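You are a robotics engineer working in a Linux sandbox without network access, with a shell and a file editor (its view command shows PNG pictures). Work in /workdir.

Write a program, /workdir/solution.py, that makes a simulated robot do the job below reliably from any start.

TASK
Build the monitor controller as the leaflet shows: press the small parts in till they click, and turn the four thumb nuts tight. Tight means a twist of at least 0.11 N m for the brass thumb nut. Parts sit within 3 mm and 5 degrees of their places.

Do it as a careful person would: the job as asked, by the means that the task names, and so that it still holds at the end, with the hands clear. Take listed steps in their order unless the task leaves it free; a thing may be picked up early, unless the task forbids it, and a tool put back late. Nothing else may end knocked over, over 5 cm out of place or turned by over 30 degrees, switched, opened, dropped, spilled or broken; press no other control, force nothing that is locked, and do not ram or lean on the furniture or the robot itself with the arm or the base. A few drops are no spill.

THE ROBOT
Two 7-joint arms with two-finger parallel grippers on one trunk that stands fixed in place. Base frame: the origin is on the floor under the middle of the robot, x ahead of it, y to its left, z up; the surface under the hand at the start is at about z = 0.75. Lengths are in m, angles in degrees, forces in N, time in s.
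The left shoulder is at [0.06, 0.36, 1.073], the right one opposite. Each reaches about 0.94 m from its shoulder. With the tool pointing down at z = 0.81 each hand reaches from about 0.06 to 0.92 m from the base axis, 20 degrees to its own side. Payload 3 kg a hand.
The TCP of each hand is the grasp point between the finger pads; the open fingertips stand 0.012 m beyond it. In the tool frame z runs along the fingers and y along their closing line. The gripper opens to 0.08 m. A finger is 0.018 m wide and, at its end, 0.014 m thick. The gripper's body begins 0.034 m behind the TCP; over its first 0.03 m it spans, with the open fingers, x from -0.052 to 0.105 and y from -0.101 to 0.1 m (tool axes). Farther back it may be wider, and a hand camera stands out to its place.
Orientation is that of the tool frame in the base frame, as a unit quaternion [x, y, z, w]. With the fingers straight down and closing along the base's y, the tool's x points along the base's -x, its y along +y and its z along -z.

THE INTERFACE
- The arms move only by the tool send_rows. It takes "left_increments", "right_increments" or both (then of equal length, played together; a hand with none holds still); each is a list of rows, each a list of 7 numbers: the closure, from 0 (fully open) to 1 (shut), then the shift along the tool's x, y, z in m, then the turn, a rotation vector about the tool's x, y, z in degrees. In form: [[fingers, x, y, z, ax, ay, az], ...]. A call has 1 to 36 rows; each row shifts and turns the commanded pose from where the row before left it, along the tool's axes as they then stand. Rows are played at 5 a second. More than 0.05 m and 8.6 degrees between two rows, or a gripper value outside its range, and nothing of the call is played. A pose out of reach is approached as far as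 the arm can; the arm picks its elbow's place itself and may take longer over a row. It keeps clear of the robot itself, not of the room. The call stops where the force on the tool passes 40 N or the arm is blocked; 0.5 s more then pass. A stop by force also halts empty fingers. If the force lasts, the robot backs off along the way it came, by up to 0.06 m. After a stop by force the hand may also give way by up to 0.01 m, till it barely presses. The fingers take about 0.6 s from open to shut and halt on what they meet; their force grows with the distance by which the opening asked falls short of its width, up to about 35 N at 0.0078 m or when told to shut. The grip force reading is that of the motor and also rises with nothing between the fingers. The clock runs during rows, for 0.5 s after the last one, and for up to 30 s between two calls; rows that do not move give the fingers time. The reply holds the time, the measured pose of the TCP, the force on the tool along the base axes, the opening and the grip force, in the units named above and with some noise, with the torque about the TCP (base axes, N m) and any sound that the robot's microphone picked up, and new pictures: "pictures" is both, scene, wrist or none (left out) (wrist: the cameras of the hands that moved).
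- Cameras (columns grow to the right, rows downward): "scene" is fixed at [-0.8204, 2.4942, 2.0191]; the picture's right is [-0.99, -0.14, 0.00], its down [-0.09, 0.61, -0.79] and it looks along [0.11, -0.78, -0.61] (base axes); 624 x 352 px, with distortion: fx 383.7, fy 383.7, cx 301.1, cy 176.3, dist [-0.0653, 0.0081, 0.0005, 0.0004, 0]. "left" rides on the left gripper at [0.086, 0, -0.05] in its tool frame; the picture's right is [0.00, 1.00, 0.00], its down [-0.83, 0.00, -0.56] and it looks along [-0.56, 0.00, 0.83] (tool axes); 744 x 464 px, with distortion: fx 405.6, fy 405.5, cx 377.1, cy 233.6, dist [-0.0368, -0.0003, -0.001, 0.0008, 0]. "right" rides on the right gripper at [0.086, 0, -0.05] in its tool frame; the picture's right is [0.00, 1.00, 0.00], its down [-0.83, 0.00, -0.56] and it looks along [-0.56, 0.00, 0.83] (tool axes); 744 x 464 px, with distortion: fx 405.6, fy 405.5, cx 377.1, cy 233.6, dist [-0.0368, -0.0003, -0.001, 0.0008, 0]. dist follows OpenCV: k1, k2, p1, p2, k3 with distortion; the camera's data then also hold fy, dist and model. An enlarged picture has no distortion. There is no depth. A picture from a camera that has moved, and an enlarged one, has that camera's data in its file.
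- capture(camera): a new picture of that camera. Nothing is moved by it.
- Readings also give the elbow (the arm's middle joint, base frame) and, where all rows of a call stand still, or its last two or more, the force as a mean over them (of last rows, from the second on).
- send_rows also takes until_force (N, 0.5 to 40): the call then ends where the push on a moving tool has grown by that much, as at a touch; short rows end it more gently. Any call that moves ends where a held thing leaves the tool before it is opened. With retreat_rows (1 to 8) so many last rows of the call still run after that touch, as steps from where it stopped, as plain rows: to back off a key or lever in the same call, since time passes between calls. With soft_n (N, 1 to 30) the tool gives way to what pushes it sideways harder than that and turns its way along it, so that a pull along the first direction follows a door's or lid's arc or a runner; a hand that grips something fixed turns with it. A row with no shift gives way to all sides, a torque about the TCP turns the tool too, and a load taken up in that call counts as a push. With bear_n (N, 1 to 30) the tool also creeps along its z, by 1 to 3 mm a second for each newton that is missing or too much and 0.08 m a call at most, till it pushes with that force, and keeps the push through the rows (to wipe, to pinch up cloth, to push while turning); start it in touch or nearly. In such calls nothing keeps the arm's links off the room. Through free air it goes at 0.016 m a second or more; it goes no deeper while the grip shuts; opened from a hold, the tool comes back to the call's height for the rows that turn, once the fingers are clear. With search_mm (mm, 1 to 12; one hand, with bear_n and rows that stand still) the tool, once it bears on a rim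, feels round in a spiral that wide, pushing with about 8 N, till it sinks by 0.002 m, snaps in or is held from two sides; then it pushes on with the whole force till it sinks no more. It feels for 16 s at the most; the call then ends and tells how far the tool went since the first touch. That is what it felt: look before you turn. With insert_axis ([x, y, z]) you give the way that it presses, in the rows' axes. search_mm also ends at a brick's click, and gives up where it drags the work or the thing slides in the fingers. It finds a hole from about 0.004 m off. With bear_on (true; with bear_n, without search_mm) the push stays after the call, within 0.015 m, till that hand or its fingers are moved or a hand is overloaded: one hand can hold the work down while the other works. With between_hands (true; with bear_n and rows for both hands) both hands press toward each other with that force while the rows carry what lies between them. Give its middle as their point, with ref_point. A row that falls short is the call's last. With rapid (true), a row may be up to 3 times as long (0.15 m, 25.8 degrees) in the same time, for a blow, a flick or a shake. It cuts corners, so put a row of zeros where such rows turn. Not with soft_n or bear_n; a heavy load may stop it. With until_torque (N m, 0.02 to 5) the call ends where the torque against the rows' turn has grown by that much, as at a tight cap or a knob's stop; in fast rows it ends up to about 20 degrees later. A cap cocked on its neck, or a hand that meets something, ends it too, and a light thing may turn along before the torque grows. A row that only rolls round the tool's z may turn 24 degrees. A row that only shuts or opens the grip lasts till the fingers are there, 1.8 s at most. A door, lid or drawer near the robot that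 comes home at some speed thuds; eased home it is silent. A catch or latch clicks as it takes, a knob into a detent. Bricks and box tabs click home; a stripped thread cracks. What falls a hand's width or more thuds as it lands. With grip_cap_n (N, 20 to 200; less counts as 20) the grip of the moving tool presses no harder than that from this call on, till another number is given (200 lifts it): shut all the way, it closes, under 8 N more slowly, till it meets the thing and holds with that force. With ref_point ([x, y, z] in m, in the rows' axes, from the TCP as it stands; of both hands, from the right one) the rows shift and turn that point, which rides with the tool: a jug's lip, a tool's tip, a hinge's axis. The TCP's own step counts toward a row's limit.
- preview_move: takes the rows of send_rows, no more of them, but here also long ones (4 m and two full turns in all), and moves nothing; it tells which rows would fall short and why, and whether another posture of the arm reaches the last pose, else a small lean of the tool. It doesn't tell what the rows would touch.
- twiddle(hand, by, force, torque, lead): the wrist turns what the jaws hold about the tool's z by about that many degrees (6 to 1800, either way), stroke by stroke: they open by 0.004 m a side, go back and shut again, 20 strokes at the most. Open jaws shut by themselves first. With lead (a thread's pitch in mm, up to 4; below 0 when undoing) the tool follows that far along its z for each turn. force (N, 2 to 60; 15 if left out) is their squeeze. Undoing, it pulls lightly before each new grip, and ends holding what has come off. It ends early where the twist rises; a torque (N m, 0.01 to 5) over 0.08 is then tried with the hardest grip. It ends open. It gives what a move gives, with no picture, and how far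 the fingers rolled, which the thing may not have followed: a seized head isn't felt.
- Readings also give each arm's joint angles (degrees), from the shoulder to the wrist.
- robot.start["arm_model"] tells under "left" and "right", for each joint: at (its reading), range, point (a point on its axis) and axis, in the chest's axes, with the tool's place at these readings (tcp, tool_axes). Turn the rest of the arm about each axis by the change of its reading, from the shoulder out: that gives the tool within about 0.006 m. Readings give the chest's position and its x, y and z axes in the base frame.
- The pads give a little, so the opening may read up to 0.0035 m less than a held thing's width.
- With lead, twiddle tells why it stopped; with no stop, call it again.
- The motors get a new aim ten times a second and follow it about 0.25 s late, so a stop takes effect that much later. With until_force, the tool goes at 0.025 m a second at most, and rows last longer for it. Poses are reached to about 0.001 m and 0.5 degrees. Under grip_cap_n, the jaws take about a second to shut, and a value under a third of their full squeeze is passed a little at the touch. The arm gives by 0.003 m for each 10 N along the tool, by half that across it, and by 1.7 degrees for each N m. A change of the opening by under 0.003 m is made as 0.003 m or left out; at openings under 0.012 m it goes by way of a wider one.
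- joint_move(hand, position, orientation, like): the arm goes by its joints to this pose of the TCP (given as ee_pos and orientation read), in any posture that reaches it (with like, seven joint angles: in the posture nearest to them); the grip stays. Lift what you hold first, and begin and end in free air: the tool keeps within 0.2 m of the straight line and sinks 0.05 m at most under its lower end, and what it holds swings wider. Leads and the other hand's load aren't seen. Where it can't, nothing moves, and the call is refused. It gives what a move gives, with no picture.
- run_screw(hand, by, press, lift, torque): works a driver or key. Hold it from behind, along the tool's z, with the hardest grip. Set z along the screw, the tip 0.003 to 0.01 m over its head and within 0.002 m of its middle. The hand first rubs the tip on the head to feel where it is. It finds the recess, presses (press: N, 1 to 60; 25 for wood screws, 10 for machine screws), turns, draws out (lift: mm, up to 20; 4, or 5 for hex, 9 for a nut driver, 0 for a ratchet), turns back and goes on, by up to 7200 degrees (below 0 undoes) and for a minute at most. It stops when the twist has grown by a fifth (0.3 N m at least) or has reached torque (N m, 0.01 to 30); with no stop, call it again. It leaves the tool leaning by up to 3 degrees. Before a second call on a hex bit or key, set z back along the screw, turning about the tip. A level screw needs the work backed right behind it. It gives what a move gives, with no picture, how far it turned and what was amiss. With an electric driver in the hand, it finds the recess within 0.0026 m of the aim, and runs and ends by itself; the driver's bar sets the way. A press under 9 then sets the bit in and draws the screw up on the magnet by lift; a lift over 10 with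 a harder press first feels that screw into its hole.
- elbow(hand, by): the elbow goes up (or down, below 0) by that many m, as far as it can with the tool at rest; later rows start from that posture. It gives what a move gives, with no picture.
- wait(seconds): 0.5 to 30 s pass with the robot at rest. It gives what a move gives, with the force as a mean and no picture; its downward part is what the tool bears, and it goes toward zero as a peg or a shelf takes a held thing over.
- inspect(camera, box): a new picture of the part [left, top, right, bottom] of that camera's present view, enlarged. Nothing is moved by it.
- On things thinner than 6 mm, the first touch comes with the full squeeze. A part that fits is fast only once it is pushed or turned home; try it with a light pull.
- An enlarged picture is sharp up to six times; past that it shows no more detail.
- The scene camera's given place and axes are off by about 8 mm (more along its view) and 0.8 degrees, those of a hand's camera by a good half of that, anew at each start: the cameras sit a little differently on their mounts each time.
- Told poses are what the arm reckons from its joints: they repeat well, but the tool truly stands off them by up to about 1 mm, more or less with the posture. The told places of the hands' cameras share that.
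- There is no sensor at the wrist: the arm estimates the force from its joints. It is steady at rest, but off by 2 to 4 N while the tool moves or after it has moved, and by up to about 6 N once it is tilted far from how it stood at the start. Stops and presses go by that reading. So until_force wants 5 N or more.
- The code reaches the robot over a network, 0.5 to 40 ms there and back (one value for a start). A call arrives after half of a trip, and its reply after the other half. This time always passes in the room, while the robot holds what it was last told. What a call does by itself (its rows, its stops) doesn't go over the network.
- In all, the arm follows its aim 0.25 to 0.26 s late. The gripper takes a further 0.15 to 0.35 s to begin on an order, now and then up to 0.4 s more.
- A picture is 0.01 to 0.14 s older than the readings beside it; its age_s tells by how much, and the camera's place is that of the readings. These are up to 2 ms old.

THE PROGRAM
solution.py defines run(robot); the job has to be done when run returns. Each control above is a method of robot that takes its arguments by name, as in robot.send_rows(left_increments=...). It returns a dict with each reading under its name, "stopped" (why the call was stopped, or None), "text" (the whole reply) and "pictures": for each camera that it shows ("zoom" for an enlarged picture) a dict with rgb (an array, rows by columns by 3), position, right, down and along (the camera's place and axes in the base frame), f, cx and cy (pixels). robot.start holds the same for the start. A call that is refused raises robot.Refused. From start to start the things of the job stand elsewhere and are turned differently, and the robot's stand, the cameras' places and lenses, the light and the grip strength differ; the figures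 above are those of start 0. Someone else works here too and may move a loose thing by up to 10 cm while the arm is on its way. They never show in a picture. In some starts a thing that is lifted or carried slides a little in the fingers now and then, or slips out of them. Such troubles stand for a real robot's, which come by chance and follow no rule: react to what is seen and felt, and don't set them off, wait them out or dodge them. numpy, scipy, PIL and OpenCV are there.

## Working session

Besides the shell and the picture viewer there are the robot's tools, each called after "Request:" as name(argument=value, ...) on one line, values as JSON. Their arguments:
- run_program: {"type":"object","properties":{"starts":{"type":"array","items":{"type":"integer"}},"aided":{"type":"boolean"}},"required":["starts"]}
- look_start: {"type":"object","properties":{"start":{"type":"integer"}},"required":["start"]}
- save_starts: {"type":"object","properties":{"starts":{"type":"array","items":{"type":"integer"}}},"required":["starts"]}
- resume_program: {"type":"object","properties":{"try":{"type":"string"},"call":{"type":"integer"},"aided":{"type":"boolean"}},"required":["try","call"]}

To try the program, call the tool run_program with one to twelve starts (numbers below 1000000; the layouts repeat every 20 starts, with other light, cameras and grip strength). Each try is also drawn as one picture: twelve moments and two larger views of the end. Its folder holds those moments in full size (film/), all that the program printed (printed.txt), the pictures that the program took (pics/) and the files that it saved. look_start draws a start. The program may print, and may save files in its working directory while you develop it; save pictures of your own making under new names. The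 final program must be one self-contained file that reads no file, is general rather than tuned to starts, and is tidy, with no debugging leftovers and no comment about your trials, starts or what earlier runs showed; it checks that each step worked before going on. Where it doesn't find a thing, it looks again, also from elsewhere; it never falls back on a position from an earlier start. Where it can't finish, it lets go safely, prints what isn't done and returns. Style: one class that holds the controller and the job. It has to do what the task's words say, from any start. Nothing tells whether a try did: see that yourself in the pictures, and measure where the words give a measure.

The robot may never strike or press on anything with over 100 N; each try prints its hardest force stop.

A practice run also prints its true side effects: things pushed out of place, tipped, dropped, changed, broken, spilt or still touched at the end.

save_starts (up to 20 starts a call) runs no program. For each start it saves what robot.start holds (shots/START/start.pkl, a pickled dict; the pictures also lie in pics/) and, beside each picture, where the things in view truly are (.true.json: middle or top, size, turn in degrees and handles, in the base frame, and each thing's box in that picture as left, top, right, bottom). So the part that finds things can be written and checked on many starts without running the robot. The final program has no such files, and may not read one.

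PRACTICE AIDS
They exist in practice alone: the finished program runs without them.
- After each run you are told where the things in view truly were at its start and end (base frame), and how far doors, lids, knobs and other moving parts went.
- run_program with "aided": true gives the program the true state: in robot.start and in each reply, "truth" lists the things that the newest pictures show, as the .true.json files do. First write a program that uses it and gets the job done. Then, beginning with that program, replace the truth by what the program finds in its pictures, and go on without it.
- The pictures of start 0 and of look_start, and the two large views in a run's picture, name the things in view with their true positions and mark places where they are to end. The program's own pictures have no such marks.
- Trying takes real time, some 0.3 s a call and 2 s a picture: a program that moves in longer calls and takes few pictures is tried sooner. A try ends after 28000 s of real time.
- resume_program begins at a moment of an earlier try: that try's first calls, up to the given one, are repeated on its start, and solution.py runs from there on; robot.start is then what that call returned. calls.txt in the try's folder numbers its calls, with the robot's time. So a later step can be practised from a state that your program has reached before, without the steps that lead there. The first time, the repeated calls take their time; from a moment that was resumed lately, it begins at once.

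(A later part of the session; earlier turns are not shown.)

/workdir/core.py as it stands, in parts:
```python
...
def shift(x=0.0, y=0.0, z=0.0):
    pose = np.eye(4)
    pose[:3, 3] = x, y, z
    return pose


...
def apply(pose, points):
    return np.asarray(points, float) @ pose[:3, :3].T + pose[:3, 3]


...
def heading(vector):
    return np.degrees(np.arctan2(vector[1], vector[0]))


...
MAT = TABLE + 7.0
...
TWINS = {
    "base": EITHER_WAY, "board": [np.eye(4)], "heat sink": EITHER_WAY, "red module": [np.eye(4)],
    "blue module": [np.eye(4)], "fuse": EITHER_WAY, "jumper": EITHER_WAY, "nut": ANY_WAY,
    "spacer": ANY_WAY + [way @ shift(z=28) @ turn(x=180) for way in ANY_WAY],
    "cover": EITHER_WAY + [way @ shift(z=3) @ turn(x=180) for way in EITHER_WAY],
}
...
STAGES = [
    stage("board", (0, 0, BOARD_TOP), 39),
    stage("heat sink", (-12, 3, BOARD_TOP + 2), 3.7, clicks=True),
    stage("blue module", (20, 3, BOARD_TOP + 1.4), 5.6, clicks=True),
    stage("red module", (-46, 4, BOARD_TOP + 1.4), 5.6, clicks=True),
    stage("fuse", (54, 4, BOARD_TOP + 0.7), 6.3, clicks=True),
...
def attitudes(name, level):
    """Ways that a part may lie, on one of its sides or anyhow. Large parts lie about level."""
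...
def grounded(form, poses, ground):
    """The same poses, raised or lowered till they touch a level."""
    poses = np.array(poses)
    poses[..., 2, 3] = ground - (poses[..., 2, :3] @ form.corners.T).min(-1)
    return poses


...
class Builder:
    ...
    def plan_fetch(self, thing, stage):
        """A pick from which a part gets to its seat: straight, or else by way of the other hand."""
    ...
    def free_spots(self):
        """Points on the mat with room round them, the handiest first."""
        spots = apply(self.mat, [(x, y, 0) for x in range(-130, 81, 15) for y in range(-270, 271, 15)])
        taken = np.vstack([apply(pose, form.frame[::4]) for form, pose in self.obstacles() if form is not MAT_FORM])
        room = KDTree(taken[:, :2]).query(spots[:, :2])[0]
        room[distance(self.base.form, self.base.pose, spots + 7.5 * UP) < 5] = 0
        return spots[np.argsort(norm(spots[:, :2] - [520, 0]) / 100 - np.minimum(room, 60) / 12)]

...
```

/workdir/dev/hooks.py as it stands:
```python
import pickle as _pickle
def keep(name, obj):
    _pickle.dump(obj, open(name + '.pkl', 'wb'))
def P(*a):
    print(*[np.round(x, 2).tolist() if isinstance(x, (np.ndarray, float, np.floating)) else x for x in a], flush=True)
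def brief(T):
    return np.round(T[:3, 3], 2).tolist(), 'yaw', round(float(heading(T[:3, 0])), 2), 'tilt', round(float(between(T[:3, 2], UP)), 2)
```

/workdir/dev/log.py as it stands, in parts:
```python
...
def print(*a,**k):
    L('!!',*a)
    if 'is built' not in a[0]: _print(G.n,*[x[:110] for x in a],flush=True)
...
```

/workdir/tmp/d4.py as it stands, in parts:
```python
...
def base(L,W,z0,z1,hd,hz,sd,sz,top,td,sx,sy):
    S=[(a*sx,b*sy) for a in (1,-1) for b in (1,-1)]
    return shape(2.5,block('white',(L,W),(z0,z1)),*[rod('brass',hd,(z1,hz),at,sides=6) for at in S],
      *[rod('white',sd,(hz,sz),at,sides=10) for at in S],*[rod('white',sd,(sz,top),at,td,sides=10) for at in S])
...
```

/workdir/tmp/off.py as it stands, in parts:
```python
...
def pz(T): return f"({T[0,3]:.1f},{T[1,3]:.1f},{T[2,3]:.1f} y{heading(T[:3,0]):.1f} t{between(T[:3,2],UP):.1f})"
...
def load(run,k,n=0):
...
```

```bash
cd /workdir && sed -n 346,690p src/40_builder.py
```

```text
        twins = twins[-twins[:, 2, :3] @ grasp.pose[:3, 2] > 0.8]
        return self.easiest([(hand, grasp, self.base.pose @ shift(z=2) @ stage.seat @ twins @ grasp.pose)],
                            self.obstacles(hand.load))

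    def plan_handover(self, giver, given, stage):
        """The pose of a part at which the other hand takes it from above, and that hand's grasp."""
        taker, spot, best = giver.other, self.free_spots()[0] + 130 * UP, Record(cost=np.inf)
        meetings = np.array([shift(*spot) @ turn(y=inward) @ turn(x=-taker.sign * lean) @ turn(z=spin)
                             for inward, lean, spin in product((0, 15, 30), (30, 45, 60, 75, 90), range(0, 360, 15))])
        for grasp in top_grasps(stage.name):
            onward = self.plan_put(taker, grasp, stage).cost
            for twin in TWINS[stage.name] if onward < best.cost else []:
                costs = strain(giver.sign, meetings @ given.pose) + strain(taker.sign, meetings @ twin @ grasp.pose)
                if onward + costs.min() < best.cost:
                    room = gap(hand_form(round(given.width)), given.pose, hand_form(grasp.opening), twin @ grasp.pose)
                    cost = onward + costs.min() + crowding(room + 0.5)
                    if cost < best.cost:
                        best = Record(cost=cost, meeting=meetings[costs.argmin()], twin=twin, grasp=grasp)
        return best

    def plan_pick(self, thing, grasps, onward=None):
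        poses = thing.pose @ np.array(TWINS[thing.name])
        return self.easiest([(hand, grasp, poses @ grasp.approach) for hand in self.hands for grasp in grasps],
                            self.obstacles(thing), onward)

    def plan_fetch(self, thing, stage):
        """A pick from which a part gets to its seat: straight, or else by way of the other hand."""
        plan = self.plan_pick(thing, top_grasps(thing.name), lambda hand, grasp: self.plan_put(hand, grasp, stage))
        plan.straight = True
        if plan.cost == np.inf:
            plan = self.plan_pick(thing, low_grasps(thing.name), lambda hand, grasp: self.plan_handover(hand, grasp, stage))
            plan.straight = False
        return plan

    def free_spots(self):
        """Points on the mat with room round them, the handiest first."""
        spots = apply(self.mat, [(x, y, 0) for x in range(-130, 81, 15) for y in range(-270, 271, 15)])
        taken = np.vstack([apply(pose, form.frame[::4]) for form, pose in self.obstacles() if form is not MAT_FORM])
        room = KDTree(taken[:, :2]).query(spots[:, :2])[0]
        room[distance(self.base.form, self.base.pose, spots + 7.5 * UP) < 5] = 0
        return spots[np.argsort(norm(spots[:, :2] - [520, 0]) / 100 - np.minimum(room, 60) / 12)]

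    def plan_set_down(self, hand, stage):
        """A tool pose that lays the held part level on a free spot, best one from which it can be fetched."""
        load, grasp = hand.load, Record(**{**vars(hand.grasp), "pose": inverse(hand.hold)})
        ways = (attitudes(load.name, True)[:, None] @ np.array(TWINS[load.name])).reshape(-1, 4, 4)
        plans = []
        for spot in self.free_spots()[:60:3]:
            poses = grounded(load.form, shift(*spot) @ ways, MAT + 0.5)
            for pose in poses[np.argsort(strain(hand.sign, poses @ grasp.pose))[:8]]:
                plan = self.easiest([(hand, grasp, (pose @ grasp.pose)[None])], self.obstacles())
                if plan.cost < np.inf and all(gap(load.form, pose, *other) > 4 for other in self.obstacles()[1:]):
                    plans.append(plan)
                    if self.plan_fetch(Record(name=load.name, form=load.form, pose=pose), stage).cost < np.inf:
                        return plan.tool
            if len(plans) > 24:
                break
        if plans:
            return plans[0].tool
        tool = shift(*(self.free_spots()[0] - apply(load.pose, load.form.middle))) @ hand.tool
        corners = np.vstack([apply(hand.hold, load.form.corners), hand_form(round(hand.width)).corners])
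        return shift(z=MAT + 0.5 - apply(tool, corners)[:, 2].min()) @ tool

    # Handling

    def take(self, thing, plan):
        """Shuts a hand on a thing, after a last look at it."""
        hand, grasp, way = plan.hand, plan.grasp, inverse(thing.pose) @ plan.tool
        self.travel(hand, plan.tool @ shift(z=-28), grasp.opening)
        views = self.screen([self.close_up(hand, thing)], thing)
        score, thing.pose = polish(views, thing.name, thing.pose, [1, 1, 0.3, 0.5, 0.5, 1], restarts=0)
        if score < 0.25:
            raise RuntimeError(f"the {thing.name} has moved")
        goal = thing.pose @ way
        self.feel(hand, goal @ shift(z=-9), stride=6)
        self.feel(hand, goal, stride=3)
        miss = apply(inverse(goal), hand.tool[:3, 3])
        if norm(miss) > 2.5:
            raise RuntimeError(f"the fingers meet something on their way to the {thing.name}")
        self.shut(hand, thing.name, grasp)
        return shift(-miss[0], 0, -miss[2]) @ inverse(grasp.pose)

    def carry(self, hand, thing, hold, grasp):
        hand.load, hand.hold, hand.grasp, hand.held_width, hand.fit = thing, hold, grasp, hand.width, 0
        self.loose = [other for other in self.loose if other is not thing]

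    def pick(self, thing, plan):
        hand = plan.hand
        self.carry(hand, thing, self.take(thing, plan), plan.grasp)
        self.move(hand, shift(z=25) @ hand.aim, 8)
        self.sight_load(hand)
        return hand

    def set_down(self, hand, stage):
        goal = self.plan_set_down(hand, stage)
        self.travel(hand, shift(z=22) @ goal)
        self.feel(hand, shift(z=-2) @ goal, force=6, stride=3)
        self.release(hand, hand.grasp.opening + 2)
        self.move(hand, hand.aim @ shift(z=-28), 10)

    def hand_over(self, giver, stage):
        taker, load = giver.other, giver.load
        plan = self.plan_handover(giver, Record(pose=inverse(giver.hold), width=giver.width), stage)
        if plan.cost == np.inf:
            raise RuntimeError(f"the other hand can't get at the {load.name}")
        self.travel(giver, plan.meeting @ inverse(giver.hold))
        self.sight_load(giver)
        way = plan.twin @ plan.grasp.pose
        self.travel(taker, load.pose @ way @ shift(z=-110), plan.grasp.opening, alone=False)
        views = []
        for offset in (shift(50, 0, -70), shift(z=-18)):
            self.move(taker, load.pose @ way @ offset, 16)
            views.append(self.close_up(taker, load))
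            views[-1].screens = [(hand_form(round(giver.width)), giver.tool)]
        score, pose = polish(views, load.name, load.pose, [1.5, 1.5, 1.5, 1.5, 1.5, 1.5], restarts=4)
        if score < 0.25:
            raise RuntimeError(f"the {load.name} isn't seen in the other hand")
        goal = pose @ way
        self.feel(taker, goal @ shift(z=-8))
        self.feel(taker, goal, stride=2.5)
        miss = apply(inverse(goal), taker.tool[:3, 3])
        if norm(miss) > 2:
            raise RuntimeError(f"the fingers meet something on their way to the {load.name}")
        self.shut(taker, load.name, plan.grasp)
        self.carry(taker, load, shift(-miss[0], 0, -miss[2]) @ inverse(plan.grasp.pose), plan.grasp)
        giver.load = None
        self.withdraw(giver)
        return taker

    def withdraw(self, hand):
        """Opens an empty hand and backs it away, also from the other hand."""
        self.open(hand, max(hand.width + 10, 14))
        self.move(hand, hand.aim @ shift(8, 0, -15), 6)
        self.move(hand, hand.aim @ shift(25, 0, -80), 25)

    def fetch(self, thing, stage):
        """Gets a part into a hand that can put it in. It is moved to a better place first if need be."""
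        for _ in range(3):
            plan = self.plan_fetch(thing, stage)
            if plan.cost < np.inf:
                hand = self.pick(thing, plan)
                return hand if plan.straight else self.hand_over(hand, stage)
            plan = self.plan_pick(thing, any_grasps(thing.name))
            if plan.cost == np.inf:
                break
            self.set_down(self.pick(thing, plan), stage)
            self.study(thing)
        raise RuntimeError(f"there is no way to grasp the {thing.name}")

    def height(self, thing, stage):
        """How far a part is above its seat."""
        return (apply(inverse(self.base.pose) @ thing.pose, thing.form.middle) - apply(stage.seat, thing.form.middle))[2]

    def insert(self, hand, stage):
        """Lowers the held part into its seat by sight and touch, and lets it go.

        If it lands on the rim instead, that touch gives the depth which a single picture lacks.
        """
        load, host = hand.load, "board" if stage.clicks else "base"
        plan = self.plan_put(hand, Record(**{**vars(hand.grasp), "pose": inverse(hand.hold)}), stage)
        if plan.cost == np.inf:
            raise RuntimeError(f"the {load.name} can't be put in as it is held")
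        seat = shift(z=-2) @ inverse(self.base.pose) @ plan.tool @ hand.hold
        if stage.name == "board":
            self.base.pose, seat = self.base.pose @ seat @ inverse(stage.seat), stage.seat

        def above(height, x=0, y=0):
            return self.base.pose @ shift(z=height) @ seat @ inverse(hand.hold) @ shift(x, y)

        sides = [self.lifted(hand, above(stage.depth + 35, 0, y)) for y in (-65, 65)]
        self.travel(hand, min(sides, key=lambda pose: strain(hand.sign, pose)))
        self.sight_load(hand)
        views = [self.picture(hand)]
        self.sight_work(views, host)
        self.travel(hand, above(stage.depth + 10))
        self.sight_work([*views, self.sight_load(hand), self.picture(hand)], host, reach=1)
        self.clicked = False
        for x, y in TRIES:
            self.feel(hand, above(stage.depth + 3, x, y))
            self.feel(hand, above(-2, x, y), force=7, stride=2.5)
            touched = self.height(load, stage)
            if stage.name != "nut" and (stage.clicks or 2 < touched < stage.depth - 2.5):
                for sway in (0, 3.5, 5):
                    self.push(hand, 32 if stage.clicks else 12, sway)
                    if self.clicked or self.height(load, stage) < 2:
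                        break
            height = self.height(load, stage)
            if self.clicked or height < max(touched - 1.5, stage.depth - (1.3 if stage.name == "nut" else 2.5)):
                return self.release(hand, hand.grasp.opening)
            hand.hold = inverse(hand.tool) @ shift(z=stage.depth - height) @ load.pose
            self.move(hand, shift(z=8) @ hand.aim, 4)
            self.sight_work([self.sight_load(hand, sink=0.05), self.picture(hand)], host, reach=1)
        raise RuntimeError(f"the {load.name} doesn't go in")

    def press(self, thing, stage):
        """Presses a part home with shut fingertips, till it clicks."""
        tips = Record(width=0, opening=0, cost=0)
        top = self.base.pose @ stage.seat @ shift(z=2 * thing.form.middle[2] + 1.5 + TIP)
        plan = self.easiest([(hand, tips, top @ np.array(ANY_WAY[::6]) @ DOWN) for hand in self.hands],
                            self.obstacles(thing))
        if plan.cost == np.inf:
            raise RuntimeError(f"no hand can press the {thing.name}")
        hand = plan.hand
        self.travel(hand, plan.tool @ shift(z=-14), opening=0.1)
        for force, sway in ((30, 0), (35, 3)):
            if not self.clicked:
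                self.feel(hand, plan.tool @ shift(z=4), force=6, stride=2.5)
                self.push(hand, force, sway)
                self.move(hand, plan.tool @ shift(z=-14), 8)
        return hand

    def tighten(self, hand, nut, stage):
        """Runs a nut down its stud till the twist is well over what is asked for.

        The hand drifts as it twiddles and takes the work along, so it returns to its place between the turns.
        """
        start, height = hand.aim, self.height(nut, stage)
        for turns in range(2, 20, 2):
            reply = self.read(self.robot.twiddle(hand=hand.side, by=720, force=35, torque=TWIST, lead=PITCH))
            hand.aim, hand.closure = hand.tool, 1 - hand.width / 80
            stalled = re.search(r"about ([\d.]+) N m", str(reply["stopped"]))
            if "torque asked for" in str(reply["stopped"]) or stalled and float(stalled[1]) > 0.75 * TWIST:
                self.place_work(shift(*(hand.tool - start)[:2, 3]) @ self.base.pose)
                return
            self.move(hand, shift(z=-min(turns * PITCH, height)) @ start, 3)
        raise RuntimeError("the nut doesn't get tight")

    def confirm(self, hand, thing, stage):
        """Checks that a part has clicked or is seen in its seat; from then on it belongs to the work."""
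        if not (stage.clicks and self.clicked):
            self.travel(hand, self.lifted(hand, hand.aim), opening=50)
            self.sight_work([self.picture(hand)], "board" if stage.clicks else "base")
            thing.pose = self.base.pose @ stage.seat
            views = self.screen([self.close_up(hand, thing)], thing)
            score, pose = polish(views, thing.name, thing.pose, [0.3, 0.3, 3, 1, 1, 1], restarts=6)
            if score < 0.3 or mismatch(thing.name, pose[None], thing.pose) > (0.6 if stage.clicks else 2):
                raise RuntimeError(f"the {thing.name} isn't home")
        self.loose = [other for other in self.loose if other is not thing]
        thing.seat, thing.pose = stage.seat, self.base.pose @ stage.seat
        self.built.append(thing)

    # The job

    def clear_base(self):
        """Slides the base a little if a stud is out of reach or too near the leaflet."""
        self.sight_work(self.views_of(self.base), "base", rise=0.5)

        def trouble(slide):
            tools = shift(*slide) @ self.base.pose @ np.array([shift(*stud, 65) for stud in STUDS]) @ DOWN
            reach = np.min([posture(hand.sign, tools)[0] for hand in self.hands], axis=0).max()
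            depth = ((tools[:, :3, 3] + 34 * UP - self.leaflet[:3, 3]) @ self.leaflet[:3, 0]).max() + 95
            return max(reach - 680, depth + 15, 0) + norm(slide) / 20

        slide = min((apply(turn(z=angle), [length, 0, 0]) for angle in range(120, 241, 15) for length in (0, 15, 25, 35, 42)),
                    key=trouble)
        if norm(slide):
            plan = self.plan_pick(self.base, top_grasps("base"))
            if plan.cost == np.inf:
                return
            self.take(self.base, plan)
            self.feel(plan.hand, shift(*slide) @ plan.hand.tool, force=20)
            self.place_work(shift(*slide) @ self.base.pose)
            self.open(plan.hand, plan.grasp.opening + 4)
            self.move(plan.hand, shift(z=35) @ plan.hand.aim, 12)
            self.take_stock(self.survey())

    def install(self, stage):
        """Brings a part into its seat, unless it is there already, and makes it fast."""
        if stage.name == "board":
            self.clear_base()
        seat = self.base.pose @ stage.seat
        things = [thing for thing in self.loose if thing.name == stage.name]
        if not things:
            raise RuntimeError(f"no {stage.name} is to be seen")
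        thing = min(things, key=lambda thing: norm((thing.pose - seat)[:3, 3]))
        hand = self.study(thing)
        height, self.clicked = self.height(thing, stage), False
        if (height > (stage.depth - 0.6 if stage.depth < 8 else 2)
                or mismatch(thing.name, thing.pose[None], shift(z=height) @ seat) > 2.5):
            hand = self.fetch(thing, stage)
            self.insert(hand, stage)
        elif stage.name == "nut":
            plan = self.plan_pick(thing, top_grasps("nut"))
            if plan.cost == np.inf:
                raise RuntimeError("no hand can turn the nut")
            self.take(thing, plan)
            hand = plan.hand
        if stage.name == "nut":
            self.tighten(hand, thing, stage)
        self.move(hand, shift(z=30) @ hand.aim, 8)
        if stage.clicks and not self.clicked:
            hand = self.press(thing, stage)
        self.confirm(hand, thing, stage)

    def free_hands(self, stage):
        """Gets the hands clear; what they hold is laid on the mat."""
        for hand in self.hands:
            if hand.load and hand.width < hand.held_width - 2.5:
                hand.load = None
            if not hand.load and norm((hand.aim - parking(hand.sign))[:3, 3]) > 10:
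                self.withdraw(hand)
                self.park(hand)
        for hand in self.hands:
            if hand.load:
                self.set_down(hand, stage)
                self.park(hand)

    def recover(self, stage):
        """Starts afresh after a mishap."""
        self.setbacks.append(self.last_goal)
        self.free_hands(stage)
        if self.fixtures:
            self.take_stock(self.survey())

    def build(self):
        mishaps, failures = (RuntimeError, ValueError, self.robot.Refused), 0
        while len(self.built) <= len(STAGES) and failures < 8:
            stage = STAGES[len(self.built) - 1]
            try:
                if failures:
                    self.recover(stage)
                if not self.fixtures:
                    self.orient()
                self.install(stage)
                failures = 0
            except mishaps as mishap:
                print(f"Trouble with the {stage.name}: {mishap}")
                failures += 1
        for _ in range(3):
            try:
                self.free_hands(stage)
                break
            except mishaps as mishap:
                print(f"Trouble in getting the hands clear: {mishap}")
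        undone = [stage.name for stage in STAGES[len(self.built) - 1:]]
        print("Not built in: " + ", ".join(undone) if undone else "The controller is built.")


def run(robot):
    Builder(robot).build()
```

```bash
cd /workdir && cat dev/log.py dev/stop.py tmp/off.py tmp/e.py tmp/d.py tmp/bench.py tmp/b1.py res.py mk.py sub.py
```

```text
import time as _time, base64 as _b64
G=Record(n=0,t=0,truth=[],pic=0,t0=_time.time(),b=None,depth=0,skip=0)
KEYS={'base':'base','board':'green con','heat sink':'sink','red module':'red f','blue module':'blue a','fuse':'fuse','jumper':'jumper','spacer':'spacer','cover':'cover','nut':'nut'}
class Proxy:
    def __init__(s,r): s._r=r; s.start=r.start; s.Refused=r.Refused
    def __getattr__(s,k):
        f=getattr(s._r,k)
        def g(**a):
            G.n+=1; r=f(**a); G.t=r.get('t',G.t)
            if r.get('truth'): G.truth=r['truth']
            if k=='inspect': return r
            G.last=r
            if r.get('heard'): L('heard',r['heard'])
            if r['stopped'] and "row's line" not in r['stopped']: L('STOP',k,r['stopped'])
            if k=='twiddle':
                h=a['hand']; L('twiddle',np.array(r[h+'_ee_pos'])*1000,[l for l in r['text'].split('\n') if 'rolled' in l or 'strokes' in l],r[h+'_wrist_torque'])
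            for h in ('left','right'):
                if (h+'_increments' in a or a.get('hand')==h) and not -0.42<r[h+'_elbow'][1]<0.55: L('ELBOW OUT',h,r[h+'_elbow'])
            return r
        return g
def L(*a):
    line=' '.join(str(np.round(x,2).tolist() if isinstance(x,(np.ndarray,float,np.floating)) else x) for x in (f'{G.n:4d}',*a))
    open('log.txt','a').write(line+'\n')
    if a[0]=='END built': _print(line)
_print=print
def print(*a,**k):
    L('!!',*a)
    if 'is built' not in a[0]: _print(G.n,*[x[:110] for x in a],flush=True)
def pz(T): return f"({T[0,3]:.1f},{T[1,3]:.1f},{T[2,3]:.1f} y{heading(T[:3,0]):.1f} t{between(T[:3,2],UP):.1f})"
def tz(T): return f"({T[0,3]:.0f},{T[1,3]:.0f},{T[2,3]:.0f} y{wrap(sum(roll(1,T))):.0f} lean{between(T[:3,2],-UP):.0f})"
def vs_truth(name,pose):
    m=apply(pose,FORMS[name].middle); c=[(norm(m-np.array(t['centre'])*1000),t) for t in G.truth if KEYS[name] in t['name']]
    if not c: return ''
    e,t=min(c,key=lambda x:x[0]); return f"truth{(np.array(t['centre'])*1000-m).round(1).tolist()} y{t['yaw']} t{t['tilt']}"
def overlay(views,items,tag):
    ims=[]
    for v in views[:4]:
        im=np.clip(v.rgb[...,::-1]*1.2,0,255).astype(np.uint8).copy()
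        for F,Q in items:
            f=trace(v,F,Q,max(.4,2*norm(Q[:3,3]-v.eye[:3,3])/v.focal))
            for p,s in zip(project(v,f[:,:3]),f[:,7]): cv2.circle(im,tuple(np.round(p*16).astype(int)),18,(0,int(255*s),int(255*(1-s))),-1,cv2.LINE_AA,4)
        ims.append(cv2.rotate(im,cv2.ROTATE_180))
    cv2.imwrite(f'o{G.n:04d}_{tag.replace(" ","")}.jpg',np.hstack(ims),[cv2.IMWRITE_JPEG_QUALITY,80])
_polish=polish
def polish(views,name,pose,spread,axes=np.eye(4),restarts=10):
    s,Q=_polish(views,name,pose,spread,axes,restarts)
    if G.stack[-1] not in ('candidates',) and not (G.stack[-1]=='study' and restarts==0):
        mid=FORMS[name].middle; d=(apply(Q,mid)-apply(pose,mid))@axes[:3,:3]; r=rotation_vector(Q@inverse(pose))@axes[:3,:3]
        L(G.stack[-1],name,round(s,2),pz(Q),'moved',d.round(1),r.round(1),vs_truth(name,Q)); overlay(views,[(FORMS[name],Q)],G.stack[-1]+'_'+name)
    return s,Q
G.stack=['']
def wrapm(name,before=None,after=None):
    f=getattr(Builder,name)
    def g(self,*a,**k):
        x=before(self,*a,**k) if before else None
        G.stack.append(name)
        try: r=f(self,*a,**k)
        finally: G.stack.pop()
        if after: after(self,r,x,*a,**k)
        return r
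    setattr(Builder,name,g)
def state(b):
    th=lambda t:dict(name=t.name,pose=t.pose,seat=getattr(t,'seat',None))
    return dict(n=G.n,built=[th(t) for t in b.built],loose=[th(t) for t in b.loose],mat=b.mat,leaflet=b.leaflet,surveys=b.surveys,
        hands=[dict(aim=h.aim,mount=h.mount,gain=h.gain,closure=h.closure,lens={k:(v if k!='rgb' else v.shape) for k,v in h.lens.items()}) for h in b.hands])
def b_install(b,st):
    L('=====',st.name,len(b.built),'sim',G.t,'real',round(_time.time()-G.t0)); keep(f's{len(b.built):02d}_{G.n}',state(b))
wrapm('install',b_install)
def a_stock(b,r,x,views):
    L('stock',round(_time.time()-x),'s',pz(b.base.pose),*[f"{t.name}{apply(t.pose,t.form.middle).round().astype(int).tolist()}" for t in b.loose])
    for v in views: v.screens=[]
    for k in (0,4): overlay(views[k:k+4],[(t.form,t.pose) for t in b.loose+b.built]+b.fixtures[1:],f'stock{k}')
wrapm('take_stock',lambda *a:_time.time(),a_stock)
wrapm('orient',None,lambda b,r,x:L('mat',pz(b.mat),'leaflet',pz(inverse(b.mat)@b.leaflet),[(h.mount[:3,3].round(1).tolist(),h.gain.round(2).tolist()) for h in b.hands]))
for _n in ('candidates','study','sight_load','hand_over','confirm'): wrapm(_n)
wrapm('take',lambda b,t,p:L('take',t.name,p.hand.side,tz(p.tool),'cost',round(p.cost,1),'touch',p.grasp.touch,'room',round(b.room(p.tool,p.grasp,b.obstacles(t)),1)),lambda b,r,x,t,p:L('  held',p.hand.width,'of',round(p.grasp.width,1),'miss',(r@p.grasp.pose)[:3,3].round(1)))
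wrapm('sight_work')
def a_feel(b,r,x,hand,goal,*a,**k):
    if r or G.stack[-1] in('insert','press'):
        if G.stack[-1]=='insert' and not r and not a and not k: return
        L('feel',G.stack[-1],'touch' if r else 'free','left',(hand.tool-goal)[:3,3].round(1),'F',G.last[hand.side+'_contact_force'],'h %.1f'%((inverse(b.base.pose)@hand.load.pose)[2,3]-G.seat[2,3]) if hand.load and G.stack[-1]=='insert' else '')
wrapm('feel',None,a_feel)
def b_insert(b,hand,st): G.seat=st.seat; L('insert',hand.side,'width',hand.width)
wrapm('insert',b_insert,lambda b,r,x,hand,st:L('  in',tz(hand.tool),b.clicked))
wrapm('push',None,lambda b,r,x,hand,f,sway=0:L('push',f,sway,G.last[hand.side+'_contact_force'],tz(hand.tool),'h %.1f'%((inverse(b.base.pose)@hand.load.pose)[2,3]-G.seat[2,3]) if hand.load else ''))
wrapm('tighten')
wrapm('press',lambda *a:L('press'))
wrapm('set_down',None,lambda b,r,x,hand,st:L('set down',tz(hand.tool)))
def run(robot):
    b=G.b=Builder(Proxy(robot)) if not RESUME else resume(robot)
    try: b.build()
    finally: L('END built',len(b.built)-1,'of',len(STAGES),'sim',G.t,'real',round(_time.time()-G.t0))
RESUME=None
def resume(robot):
    S=_pickle.loads(_b64.b64decode(RESUME)); G.n=S['n']; px=Proxy(robot); px.start=dict(robot.start)
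    px.start['pictures']={s:{**h['lens'],'rgb':np.zeros(h['lens']['rgb'])} for s,h in zip(('left','right'),S['hands'])}
    b=Builder(px)
    for h,x in zip(b.hands,S['hands']): h.aim,h.mount,h.gain,h.closure=x['aim'],x['mount'],x['gain'],x['closure']
    mk=lambda t:Record(form=FORMS[t['name']],**t)
    b.built=[mk(t) for t in S['built']]; b.base=b.built[0]; b.loose=[mk(t) for t in S['loose']]; b.mat,b.leaflet,b.surveys=S['mat'],S['leaflet'],S['surveys']
    b.fixtures=[(MAT_FORM,shift(z=-1.5)@b.mat),(LEAFLET_FORM,b.leaflet),*[(f,b.mat) for f in MAT_FITTINGS]]
    return b
_rec=Builder.recover
def _stop(self,st):
    G.fails=getattr(G,'fails',0)+1
    if G.fails>MAXFAIL: raise SystemExit
    _rec(self,st)
Builder.recover=_stop
MAXFAIL=0
import sys,glob,pickle,time; sys.path.insert(0,'/workdir')
from core import *
np.set_printoptions(precision=2,suppress=True)
def pz(T): return f"({T[0,3]:.1f},{T[1,3]:.1f},{T[2,3]:.1f} y{heading(T[:3,0]):.1f} t{between(T[:3,2],UP):.1f})"
def tz(T): return f"({T[0,3]:.0f},{T[1,3]:.0f},{T[2,3]:.0f} y{wrap(sum(roll(1,T))):.0f} lean{between(T[:3,2],-UP):.0f})"
def load(run,k,n=0):
    S=pickle.load(open(sorted(glob.glob(f'/workdir/runs/{run}/s{k:02d}_*.pkl'),key=lambda f:int(f.split('_')[-1][:-4]))[n],'rb'))
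    b=Builder(Record(start=pickle.load(open('/workdir/shots/0/start.pkl','rb'))))
    for h,x in zip(b.hands,S['hands']): h.aim,h.mount,h.gain,h.closure=x['aim'],x['mount'],x['gain'],x['closure']
    mk=lambda t:Record(form=FORMS[t['name']],**t)
    b.built=[mk(t) for t in S['built']]; b.base=b.built[0]; b.loose=[mk(t) for t in S['loose']]; b.mat,b.leaflet,b.surveys=S['mat'],S['leaflet'],S['surveys']
    b.fixtures=[(MAT_FORM,shift(z=-1.5)@b.mat),(LEAFLET_FORM,b.leaflet),*[(f,b.mat) for f in MAT_FITTINGS]]
    return b
from off import *
b=load('045_start4',5); st=STAGES[4]
print(b.free_spots()[:3])
th=[t for t in b.loose if t.name=='fuse'][0]
for g in low_grasps('fuse'):
    print(g.pose[:3,3].round(1),g.pose[:3,2].round(1),g.pose[:3,1].round(1),g.touch,round(g.cost,1),[round(float(b.plan_handover(h,g,st).cost),1) for h in b.hands],
      [[round(gap(hand_form(round(g.width)),g.pose,hand_form(t.opening),tw@t.pose),1) for tw in TWINS['fuse']] for t in top_grasps('fuse')])
print([[round(float(b.plan_put(h,g,st).cost),1) for g in top_grasps('fuse')] for h in b.hands])
from off import *
import re
def why(b,th,stage,grasps):
    poses=th.pose@np.array(TWINS[th.name]); out=[]
    obs=b.obstacles(th); names=['mat','leaflet','bars','holders','pins','pins2']+[t.name for t in b.built+b.loose if t is not th]
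    for g in grasps:
        for T in poses@g.approach:
            c=[round(float(strain(h.sign,T)),1) for h in b.hands]
            if min(c)==np.inf: continue
            rooms=[(round(b.room(T,g,[o]),1),n) for o,n in zip(obs,names)]
            out.append((min(rooms),c,tz(T),g.pose[:3,3].round(1).tolist(),g.touch,sorted(rooms)[1],[round(float(b.plan_put(h,g,stage).cost),1) for h in b.hands] if stage else ''))
    for o in sorted(out,key=lambda o:-o[0][0])[:6]: print(o)
if __name__=='__main__':
    run,k,name=sys.argv[1],int(sys.argv[2]),sys.argv[3]
    b=load(run,k,*map(int,sys.argv[4:5])); th=[t for t in b.loose if t.name==name][0]
    print(pz(th.pose),'in mat',apply(inverse(b.mat),apply(th.pose,th.form.middle)),'up',th.pose[:3,2])
    why(b,th,STAGES[k-1],top_grasps(name))
from off import *
import json,re,os
from PIL import Image
KEYS={'base':'base','board':'green con','heat sink':'sink','red module':'red f','blue module':'blue a','fuse':'fuse','jumper':'jumper','spacer':'spacer','cover':'cover','nut':'nut'}
def layout(s):
    out=[]
    for f in glob.glob(f'/workdir/shots/{s%20}/pics/*.true.json'):
        d=json.load(open(f)); d=d if isinstance(d,list) else d.get('things',d.get('truth'))
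        for t in d:
            n=[k for k,v in KEYS.items() if v in t['name']]; c=np.array(t.get('centre',t.get('middle')))*1000
            if n and not any(a==n[0] and norm(b-c)<8 for a,b in out): out.append((n[0],c))
    return out
def surveys(run):
    return [int(l.split()[0]) for l in open(f'/workdir/runs/{run}/log.txt') if l.split()[1]=='stock']
def get(run,n):
    """builder in the state before the survey that ends with call n, and its views"""
    fs=sorted(glob.glob(f'/workdir/runs/{run}/s*_*.pkl'),key=lambda f:int(f.split('_')[-1][:-4]))
    prev=[f for f in fs if int(f.split('_')[-1][:-4])<n]; f=prev[-1] if prev else fs[0]
    k=int(f.split('/')[-1][1:3]); same=[g for g in fs if g.split('/')[-1][:3]==f.split('/')[-1][:3]]
    b=load(run,k,same.index(f)); b.surveys+=bool(prev)
    if not prev: b.loose=[]; b.base.pose=None
    zs=sorted(glob.glob(f'/workdir/runs/{run}/pics/*_zoom.json'),key=lambda f:int(f.split('/')[-1].split('_')[0]))
    zs=zs[:sum('inspect' in l and int(l.split()[0])<=n for l in open(f'/workdir/runs/{run}/calls.txt'))][-8:]
    nominal=Builder(Record(start=pickle.load(open('/workdir/shots/0/start.pkl','rb')))).hands
    views=[]
    for i,z in enumerate(zs):
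        p=json.load(open(z)); p['rgb']=np.array(Image.open(z[:-4]+'png').convert('RGB')); h=b.hands[i//4]
        eye=shift(*1000*np.array(p['position'])); eye[:3,:3]=Rotation.from_matrix(np.transpose([p[a] for a in('right','down','along')])).as_matrix()
        views.append(make_view(p,eye@inverse(nominal[i//4].mount),h.mount,h.gain,finger_form(80)))
    return b,views
RUNS=[r.split('/')[-1] for r in sorted(glob.glob('/workdir/runs/045_*'))]
if __name__=='__main__':
    for s in range(20): print(s,len(layout(s)),end='; ')
    print([(r,len(surveys(r))) for r in RUNS])
from bench import *
from multiprocessing import Pool
cv2.setNumThreads(1)
EXTRA={0:[('board',(428,184,770)),('cover',(570,205,767)),('spacer',(500,259,771)),('spacer',(431,-73,771)),('spacer',(494,321,764)),('heat sink',(365,55,759)),('blue module',(491,-193,760)),('fuse',(423,80,760)),('nut',(471,32,763)),('nut',(421,-180,762))]}
def truth(run):
    s=int(run.split('start')[1]); T=layout(s)
    for n,c in EXTRA.get(s%20,[]):
        if not any(a==n and norm(b-c)<8 for a,b in T): T.append((n,np.array(c,float)))
    return T
JOBS=[(r,n) for r in RUNS for n in surveys(r)[:3]]
def job(a):
    run,n=a; b,views=get(run,n); T=truth(run)
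    wanted={s.name for s in STAGES[len(b.built)-1:]}|{'base'}
    seen=sightings(views,wanted,b.mat[:3,3]+[-195,-420,-1],b.mat[:3,3]+[186,450,37])
    out=[]
    for name,c in T:
        if name in wanted:
            d=norm(seen[name][:,:2]-c[:2]); k=np.flatnonzero(d<(45 if name in LARGE else 14))
            r=int(k[0]) if len(k) else 99
            if r>={'spacer':10,'nut':4}.get(name,1): out.append(f"{name}{c[:2].round().astype(int).tolist()}#{r}"+(f"({seen[name][r,3]:.2f}/{seen[name][0,3]:.2f}@{(seen[name][0,:2]-b.mat[:2,3]).round().astype(int).tolist()})" if r<99 else ''))
    return f"{run[4:]} {n}: "+' '.join(out)
if __name__=='__main__':
    with Pool(2) as p:
        for l in p.imap(job,JOBS): print(l,flush=True)
# python3 res.py runs/NNN_startX stage_index [extra dev scripts] -> builds solution.py for resume_program
import sys,glob,base64,subprocess,pickle
f=sorted(glob.glob(f'{sys.argv[1]}/s{int(sys.argv[2]):02d}_*.pkl'),key=lambda f:int(f.split('_')[-1][:-4]))[0]
open('/workdir/dev/_res.py','w').write('RESUME='+repr(base64.b64encode(open(f,'rb').read()).decode())+'\n')
subprocess.run(['python3','/workdir/mk.py','dev/log.py','dev/_res.py']+sys.argv[3:]); print('call',f.split('_')[-1][:-4])
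import sys,glob
s=''.join(open(f).read() for f in sorted(glob.glob('/workdir/src/*.py')))
open('/workdir/core.py','w').write(s)
if len(sys.argv)>1: s+='\n\n'+open('/workdir/dev/hooks.py').read()+''.join('\n\n'+open(f).read() for f in sys.argv[1:])
open('/workdir/solution.py','w').write(s)
def sub(f,a,b,n=1):
    f=f if '/' in f else '/workdir/src/'+{'h':'00_head.py','s':'10_shapes.py','p':'15_parts.py','v':'20_vision.py','q':'25_search.py','g':'30_hand.py','b':'40_builder.py'}[f]
    s=open(f).read(); assert a in s,(f,a); assert n==0 or s.count(a)==1,('many',a); open(f,'w').write(s.replace(a,b))
```

```bash
cd /workdir && python3 mk.py && cd tmp && cat > e2.py <<'EOF'
from off import *
from d import why
b=load('045_start4',5); st=STAGES[4]
th=[t for t in b.loose if t.name=='fuse'][0]
print('mat',pz(b.mat),'base',pz(b.base.pose),'fuse',pz(th.pose))
print([(t.name,apply(t.pose,t.form.middle).round().tolist()) for t in b.loose])
print(b.free_spots()[:60:3].round().tolist())
b.loose.remove(th)
spot=b.free_spots()[0]
ways=(attitudes('fuse',True)[:,None]@np.array(TWINS['fuse'])).reshape(-1,4,4)
poses=grounded(th.form,shift(*spot)@attitudes('fuse',True),MAT+0.5)
t=time.time()
for p in poses:
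    r=b.plan_fetch(Record(name='fuse',form=th.form,pose=p),st)
    print(p[2,:3].round(),round(heading(p[:3,0])),round(heading(p[:3,2])),round(float(r.cost),1),r.straight, r.hand.side if r.cost<np.inf else '')
print(time.time()-t)
EOF
python3 e2.py; grep -n "fuse" ../runs/045_start4/log.txt | cut -c1-170 | head -40
```

```text
mat (698.7,-55.2,757.0 y-0.0 t0.0) base (699.3,-54.2,756.6 y-90.1 t0.2) fuse (771.8,-132.8,759.9 y-98.9 t90.0)
[('cover', [716.0, 159.0, 766.0]), ('spacer', [781.0, -93.0, 771.0]), ('nut', [641.0, -234.0, 763.0]), ('nut', [828.0, -124.0, 763.0]), ('nut', [728.0, -340.0, 763.0]), ('nut', [816.0, -324.0, 763.0]), ('jumper', [642.0, -275.0, 761.0]), ('spacer', [872.0, 114.0, 764.0]), ('fuse', [763.0, -131.0, 760.0]), ('spacer', [785.0, 311.0, 764.0]), ('spacer', [717.0, 337.0, 764.0])]
[[569.0, 5.0, 757.0], [569.0, -25.0, 757.0], [584.0, 5.0, 757.0], [584.0, -25.0, 757.0], [569.0, -55.0, 757.0], [569.0, 65.0, 757.0], [599.0, 5.0, 757.0], [599.0, -25.0, 757.0], [584.0, -70.0, 757.0], [599.0, -55.0, 757.0], [599.0, -70.0, 757.0], [599.0, -85.0, 757.0], [599.0, -100.0, 757.0], [584.0, -130.0, 757.0], [569.0, -145.0, 757.0], [569.0, -160.0, 757.0], [599.0, -160.0, 757.0], [599.0, -175.0, 757.0], [584.0, -190.0, 757.0], [614.0, 5.0, 757.0]]
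1:  32 stock 248 s (698.1,-55.5,757.0 y89.9 t0.1) board[564, 36, 764] cover[716, 160, 766] nut[641, -233, 763] nut[728, -339, 763] spacer[781, -92, 771] nut[828, -123, 76
13:  89 stock 134 s (698.1,-55.6,757.0 y89.9 t0.1) board[563, 35, 764] cover[853, -185, 785] nut[641, -233, 763] nut[728, -339, 763] nut[828, -124, 763] nut[816, -324, 76
33: 166 stock 83 s (698.4,-55.9,758.5 y-89.9 t0.2) cover[716, 159, 766] nut[641, -233, 763] nut[728, -339, 763] nut[816, -323, 763] nut[829, -124, 763] spacer[781, -93, 7
81: 363 stock 124 s (699.4,-54.8,756.6 y-90.1 t0.2) cover[716, 159, 766] spacer[781, -93, 771] nut[641, -234, 763] nut[828, -124, 763] nut[728, -340, 763] nut[816, -324, 
107: 448 ===== fuse 5 sim 722.8 real 1205
108: 457 study fuse 0.67 (771.8,-132.3,759.3 y-98.4 t86.8) moved [-0.1, 0.0, 0.0] [0.2, 2.4, 0.1] truth[0.4, 0.9, 0.2] y-98.0 t87
109: 457 take fuse right (758,-130,771 y-8 lean3) cost 2.4 touch 21 room 2.7
110: 462 take fuse 0.65 (771.8,-132.2,759.1 y-98.3 t86.8) moved [-0.1, 0.1, -0.0] [0.0, -0.0, 0.0] truth[0.5, 0.9, 0.4] y-98.0 t87
112: 467 sight_load fuse 0.66 (772.0,-132.0,784.3 y-98.7 t86.2) moved [-0.2, -0.0, 0.1] [-0.1, 0.7, 0.1] truth[0.2, 0.6, 0.1] y-99.0 t87
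114: 488 study fuse 0.67 (571.4,14.7,759.5 y-15.0 t87.0) moved [-0.0, -0.1, 0.0] [-2.2, 0.6, -0.6] truth[0.0, 0.3, 0.0] y-15.0 t87
115: 488 take fuse right (568,1,771 y75 lean3) cost 1.6 touch 21 room 3.3
116: 497 take fuse 0.71 (571.5,14.1,759.1 y-15.0 t86.9) moved [0.2, -0.6, -0.1] [-0.0, 0.0, 0.1] truth[-0.1, 0.9, 0.4] y-15.0 t87
118: 502 sight_load fuse 0.64 (571.2,14.3,783.9 y-14.5 t86.8) moved [-0.5, 0.1, -0.4] [0.3, -0.0, -0.3] truth[0.2, 0.7, 0.6] y-14.0 t89
120: 519 study fuse 0.67 (570.8,14.0,759.0 y-14.3 t87.3) moved [0.2, -0.1, -0.3] [-2.2, 0.6, -0.5] truth[-0.5, 0.1, 0.5] y-14.0 t87
121: 519 take fuse right (567,0,771 y76 lean3) cost 1.6 touch 21 room 3.4
122: 529 take fuse 0.72 (570.8,13.8,759.1 y-14.2 t87.3) moved [0.1, -0.1, -0.1] [-0.0, 0.0, 0.1] truth[-0.5, 0.2, 0.4] y-14.0 t87
124: 534 sight_load fuse 0.64 (570.7,14.5,783.8 y-14.6 t86.3) moved [-0.0, 0.0, 0.1] [0.0, 1.2, -0.0] truth[-0.4, 0.5, 0.6] y-14.0 t88
127: 551 study fuse 0.67 (571.1,14.8,759.4 y-15.0 t87.3) moved [0.0, -0.1, -0.1] [-2.0, 0.6, -0.7] truth[-0.7, 0.2, 0.1] y-15.0 t87
128: 551 !! Trouble with the fuse: there is no way to grasp the fuse
129: 565 !! Trouble with the fuse: the left hand doesn't get to where it should
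130: 570 !! Trouble with the fuse: the left hand doesn't get to where it should
131: 575 !! Trouble with the fuse: the left hand doesn't get to where it should
132: 580 !! Trouble with the fuse: the left hand doesn't get to where it should
133: 584 !! Trouble with the fuse: the left hand doesn't get to where it should
134: 588 !! Trouble with the fuse: the left hand doesn't get to where it should
135: 593 !! Trouble with the fuse: the left hand doesn't get to where it should
139: 605 !! Not built in: fuse, jumper, spacer, spacer, spacer, spacer, cover, nut, nut, nut, nutTraceback (most recent call last):
  File "/workdir/tmp/e2.py", line 8, in <module>
    b.loose.remove(th)
    ~~~~~~~~~~~~~~^^^^
ValueError: operands could not be broadcast together with shapes (62,4) (24,4) 
```

```bash
cd /workdir/tmp && sed -i 's/^b.loose.remove(th)/b.loose=[t for t in b.loose if t is not th]/' e2.py && python3 e2.py | tail -n +4 | awk '{printf "%s | ", $0} END {print ""}'
```

```text
[0. 0. 1.] 0 0 2.9 True right | [0. 0. 1.] 15 0 2.8 True right | [0. 0. 1.] 30 0 2.7 True right | [0. 0. 1.] 45 0 2.6 True right | [0. 0. 1.] 60 0 2.6 True right | [0. 0. 1.] 75 0 2.6 True right | [0. 0. 1.] 90 0 2.6 True right | [0. 0. 1.] 105 0 2.6 True right | [0. 0. 1.] 120 0 2.7 True right | [0. 0. 1.] 135 0 2.7 True right | [0. 0. 1.] 150 0 2.8 True right | [0. 0. 1.] 165 0 2.9 True right | [ 0.  0. -1.] 0 -90 inf False  | [ 0.  0. -1.] 15 -75 inf False  | [ 0.  0. -1.] 30 -60 inf False  | [ 0.  0. -1.] 45 -45 inf False  | [ 0.  0. -1.] 60 -30 inf False  | [ 0.  0. -1.] 75 -15 inf False  | [ 0.  0. -1.] 90 0 inf False  | [ 0.  0. -1.] 105 15 inf False  | [ 0.  0. -1.] 120 30 inf False  | [ 0.  0. -1.] 135 45 inf False  | [ 0.  0. -1.] 150 60 inf False  | [ 0.  0. -1.] 165 75 inf False  | [0. 1. 0.]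 0 -90 7.8 False left | [0. 1. 0.] 15 -75 7.8 False left | [0. 1. 0.] 30 -60 7.8 False left | [0. 1. 0.] 45 -45 7.9 False left | [0. 1. 0.] 60 -30 7.9 False left | [0. 1. 0.] 75 -15 8.0 False left | [0. 1. 0.] 90 0 8.1 False left | [0. 1. 0.] 105 15 8.3 False left | [0. 1. 0.] 120 30 8.5 False left | [0. 1. 0.] 135 45 8.9 False left | [0. 1. 0.] 150 60 9.7 False left | [0. 1. 0.] 165 75 11.2 False left | [0. 1. 0.] 180 90 inf False  | [0. 1. 0.] -165 105 inf False  | [0. 1. 0.] -150 120 inf False  | [0. 1. 0.] -135 135 10.1 False left | [0. 1. 0.] -120 150 9.1 False left | [0. 1. 0.] -105 165 8.6 False left | [0. 1. 0.] -90 180 8.3 False left | [0. 1. 0.] -75 -165 8.2 False left | [0. 1. 0.] -60 -150 8.0 False left | [0. 1. 0.] -45 -135 8.0 False left | [0. 1. 0.] -30 -120 7.9 False left | [0. 1. 0.] -15 -105 9.6 False left | [1. 0. 0.] 0 180 7.6 False left | [1. 0. 0.] 15 -165 7.4 False left | [1. 0. 0.] 30 -150 7.3 False left | [1. 0. 0.] 45 -135 7.2 False left | [1. 0. 0.] 60 -120 7.1 False left | [1. 0. 0.] 75 -105 7.5 False left | [1. 0. 0.] 90 -90 7.0 False left | [1. 0. 0.] 105 -75 7.0 False left | [1. 0. 0.] 120 -60 7.1 False left | [1. 0. 0.] 135 -45 7.1 False left | [1. 0. 0.] 150 -30 7.2 False left | [1. 0. 0.] 165 -15 7.2 False left | [1. 0. 0.] 180 0 7.3 False left | [1. 0. 0.] -165 15 7.5 False left | [1. 0. 0.] -150 30 7.7 False left | [1. 0. 0.] -135 45 8.2 False left | [1. 0. 0.] -120 60 9.0 False left | [1. 0. 0.] -105 75 10.4 False left | [1. 0. 0.] -90 90 inf False  | [1. 0. 0.] -75 105 inf False  | [1. 0. 0.] -60 120 inf False  | [1. 0. 0.] -45 135 9.3 False left | [1. 0. 0.] -30 150 8.4 False left | [1. 0. 0.] -15 165 7.8 False left | 18.897178649902344 | 
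```

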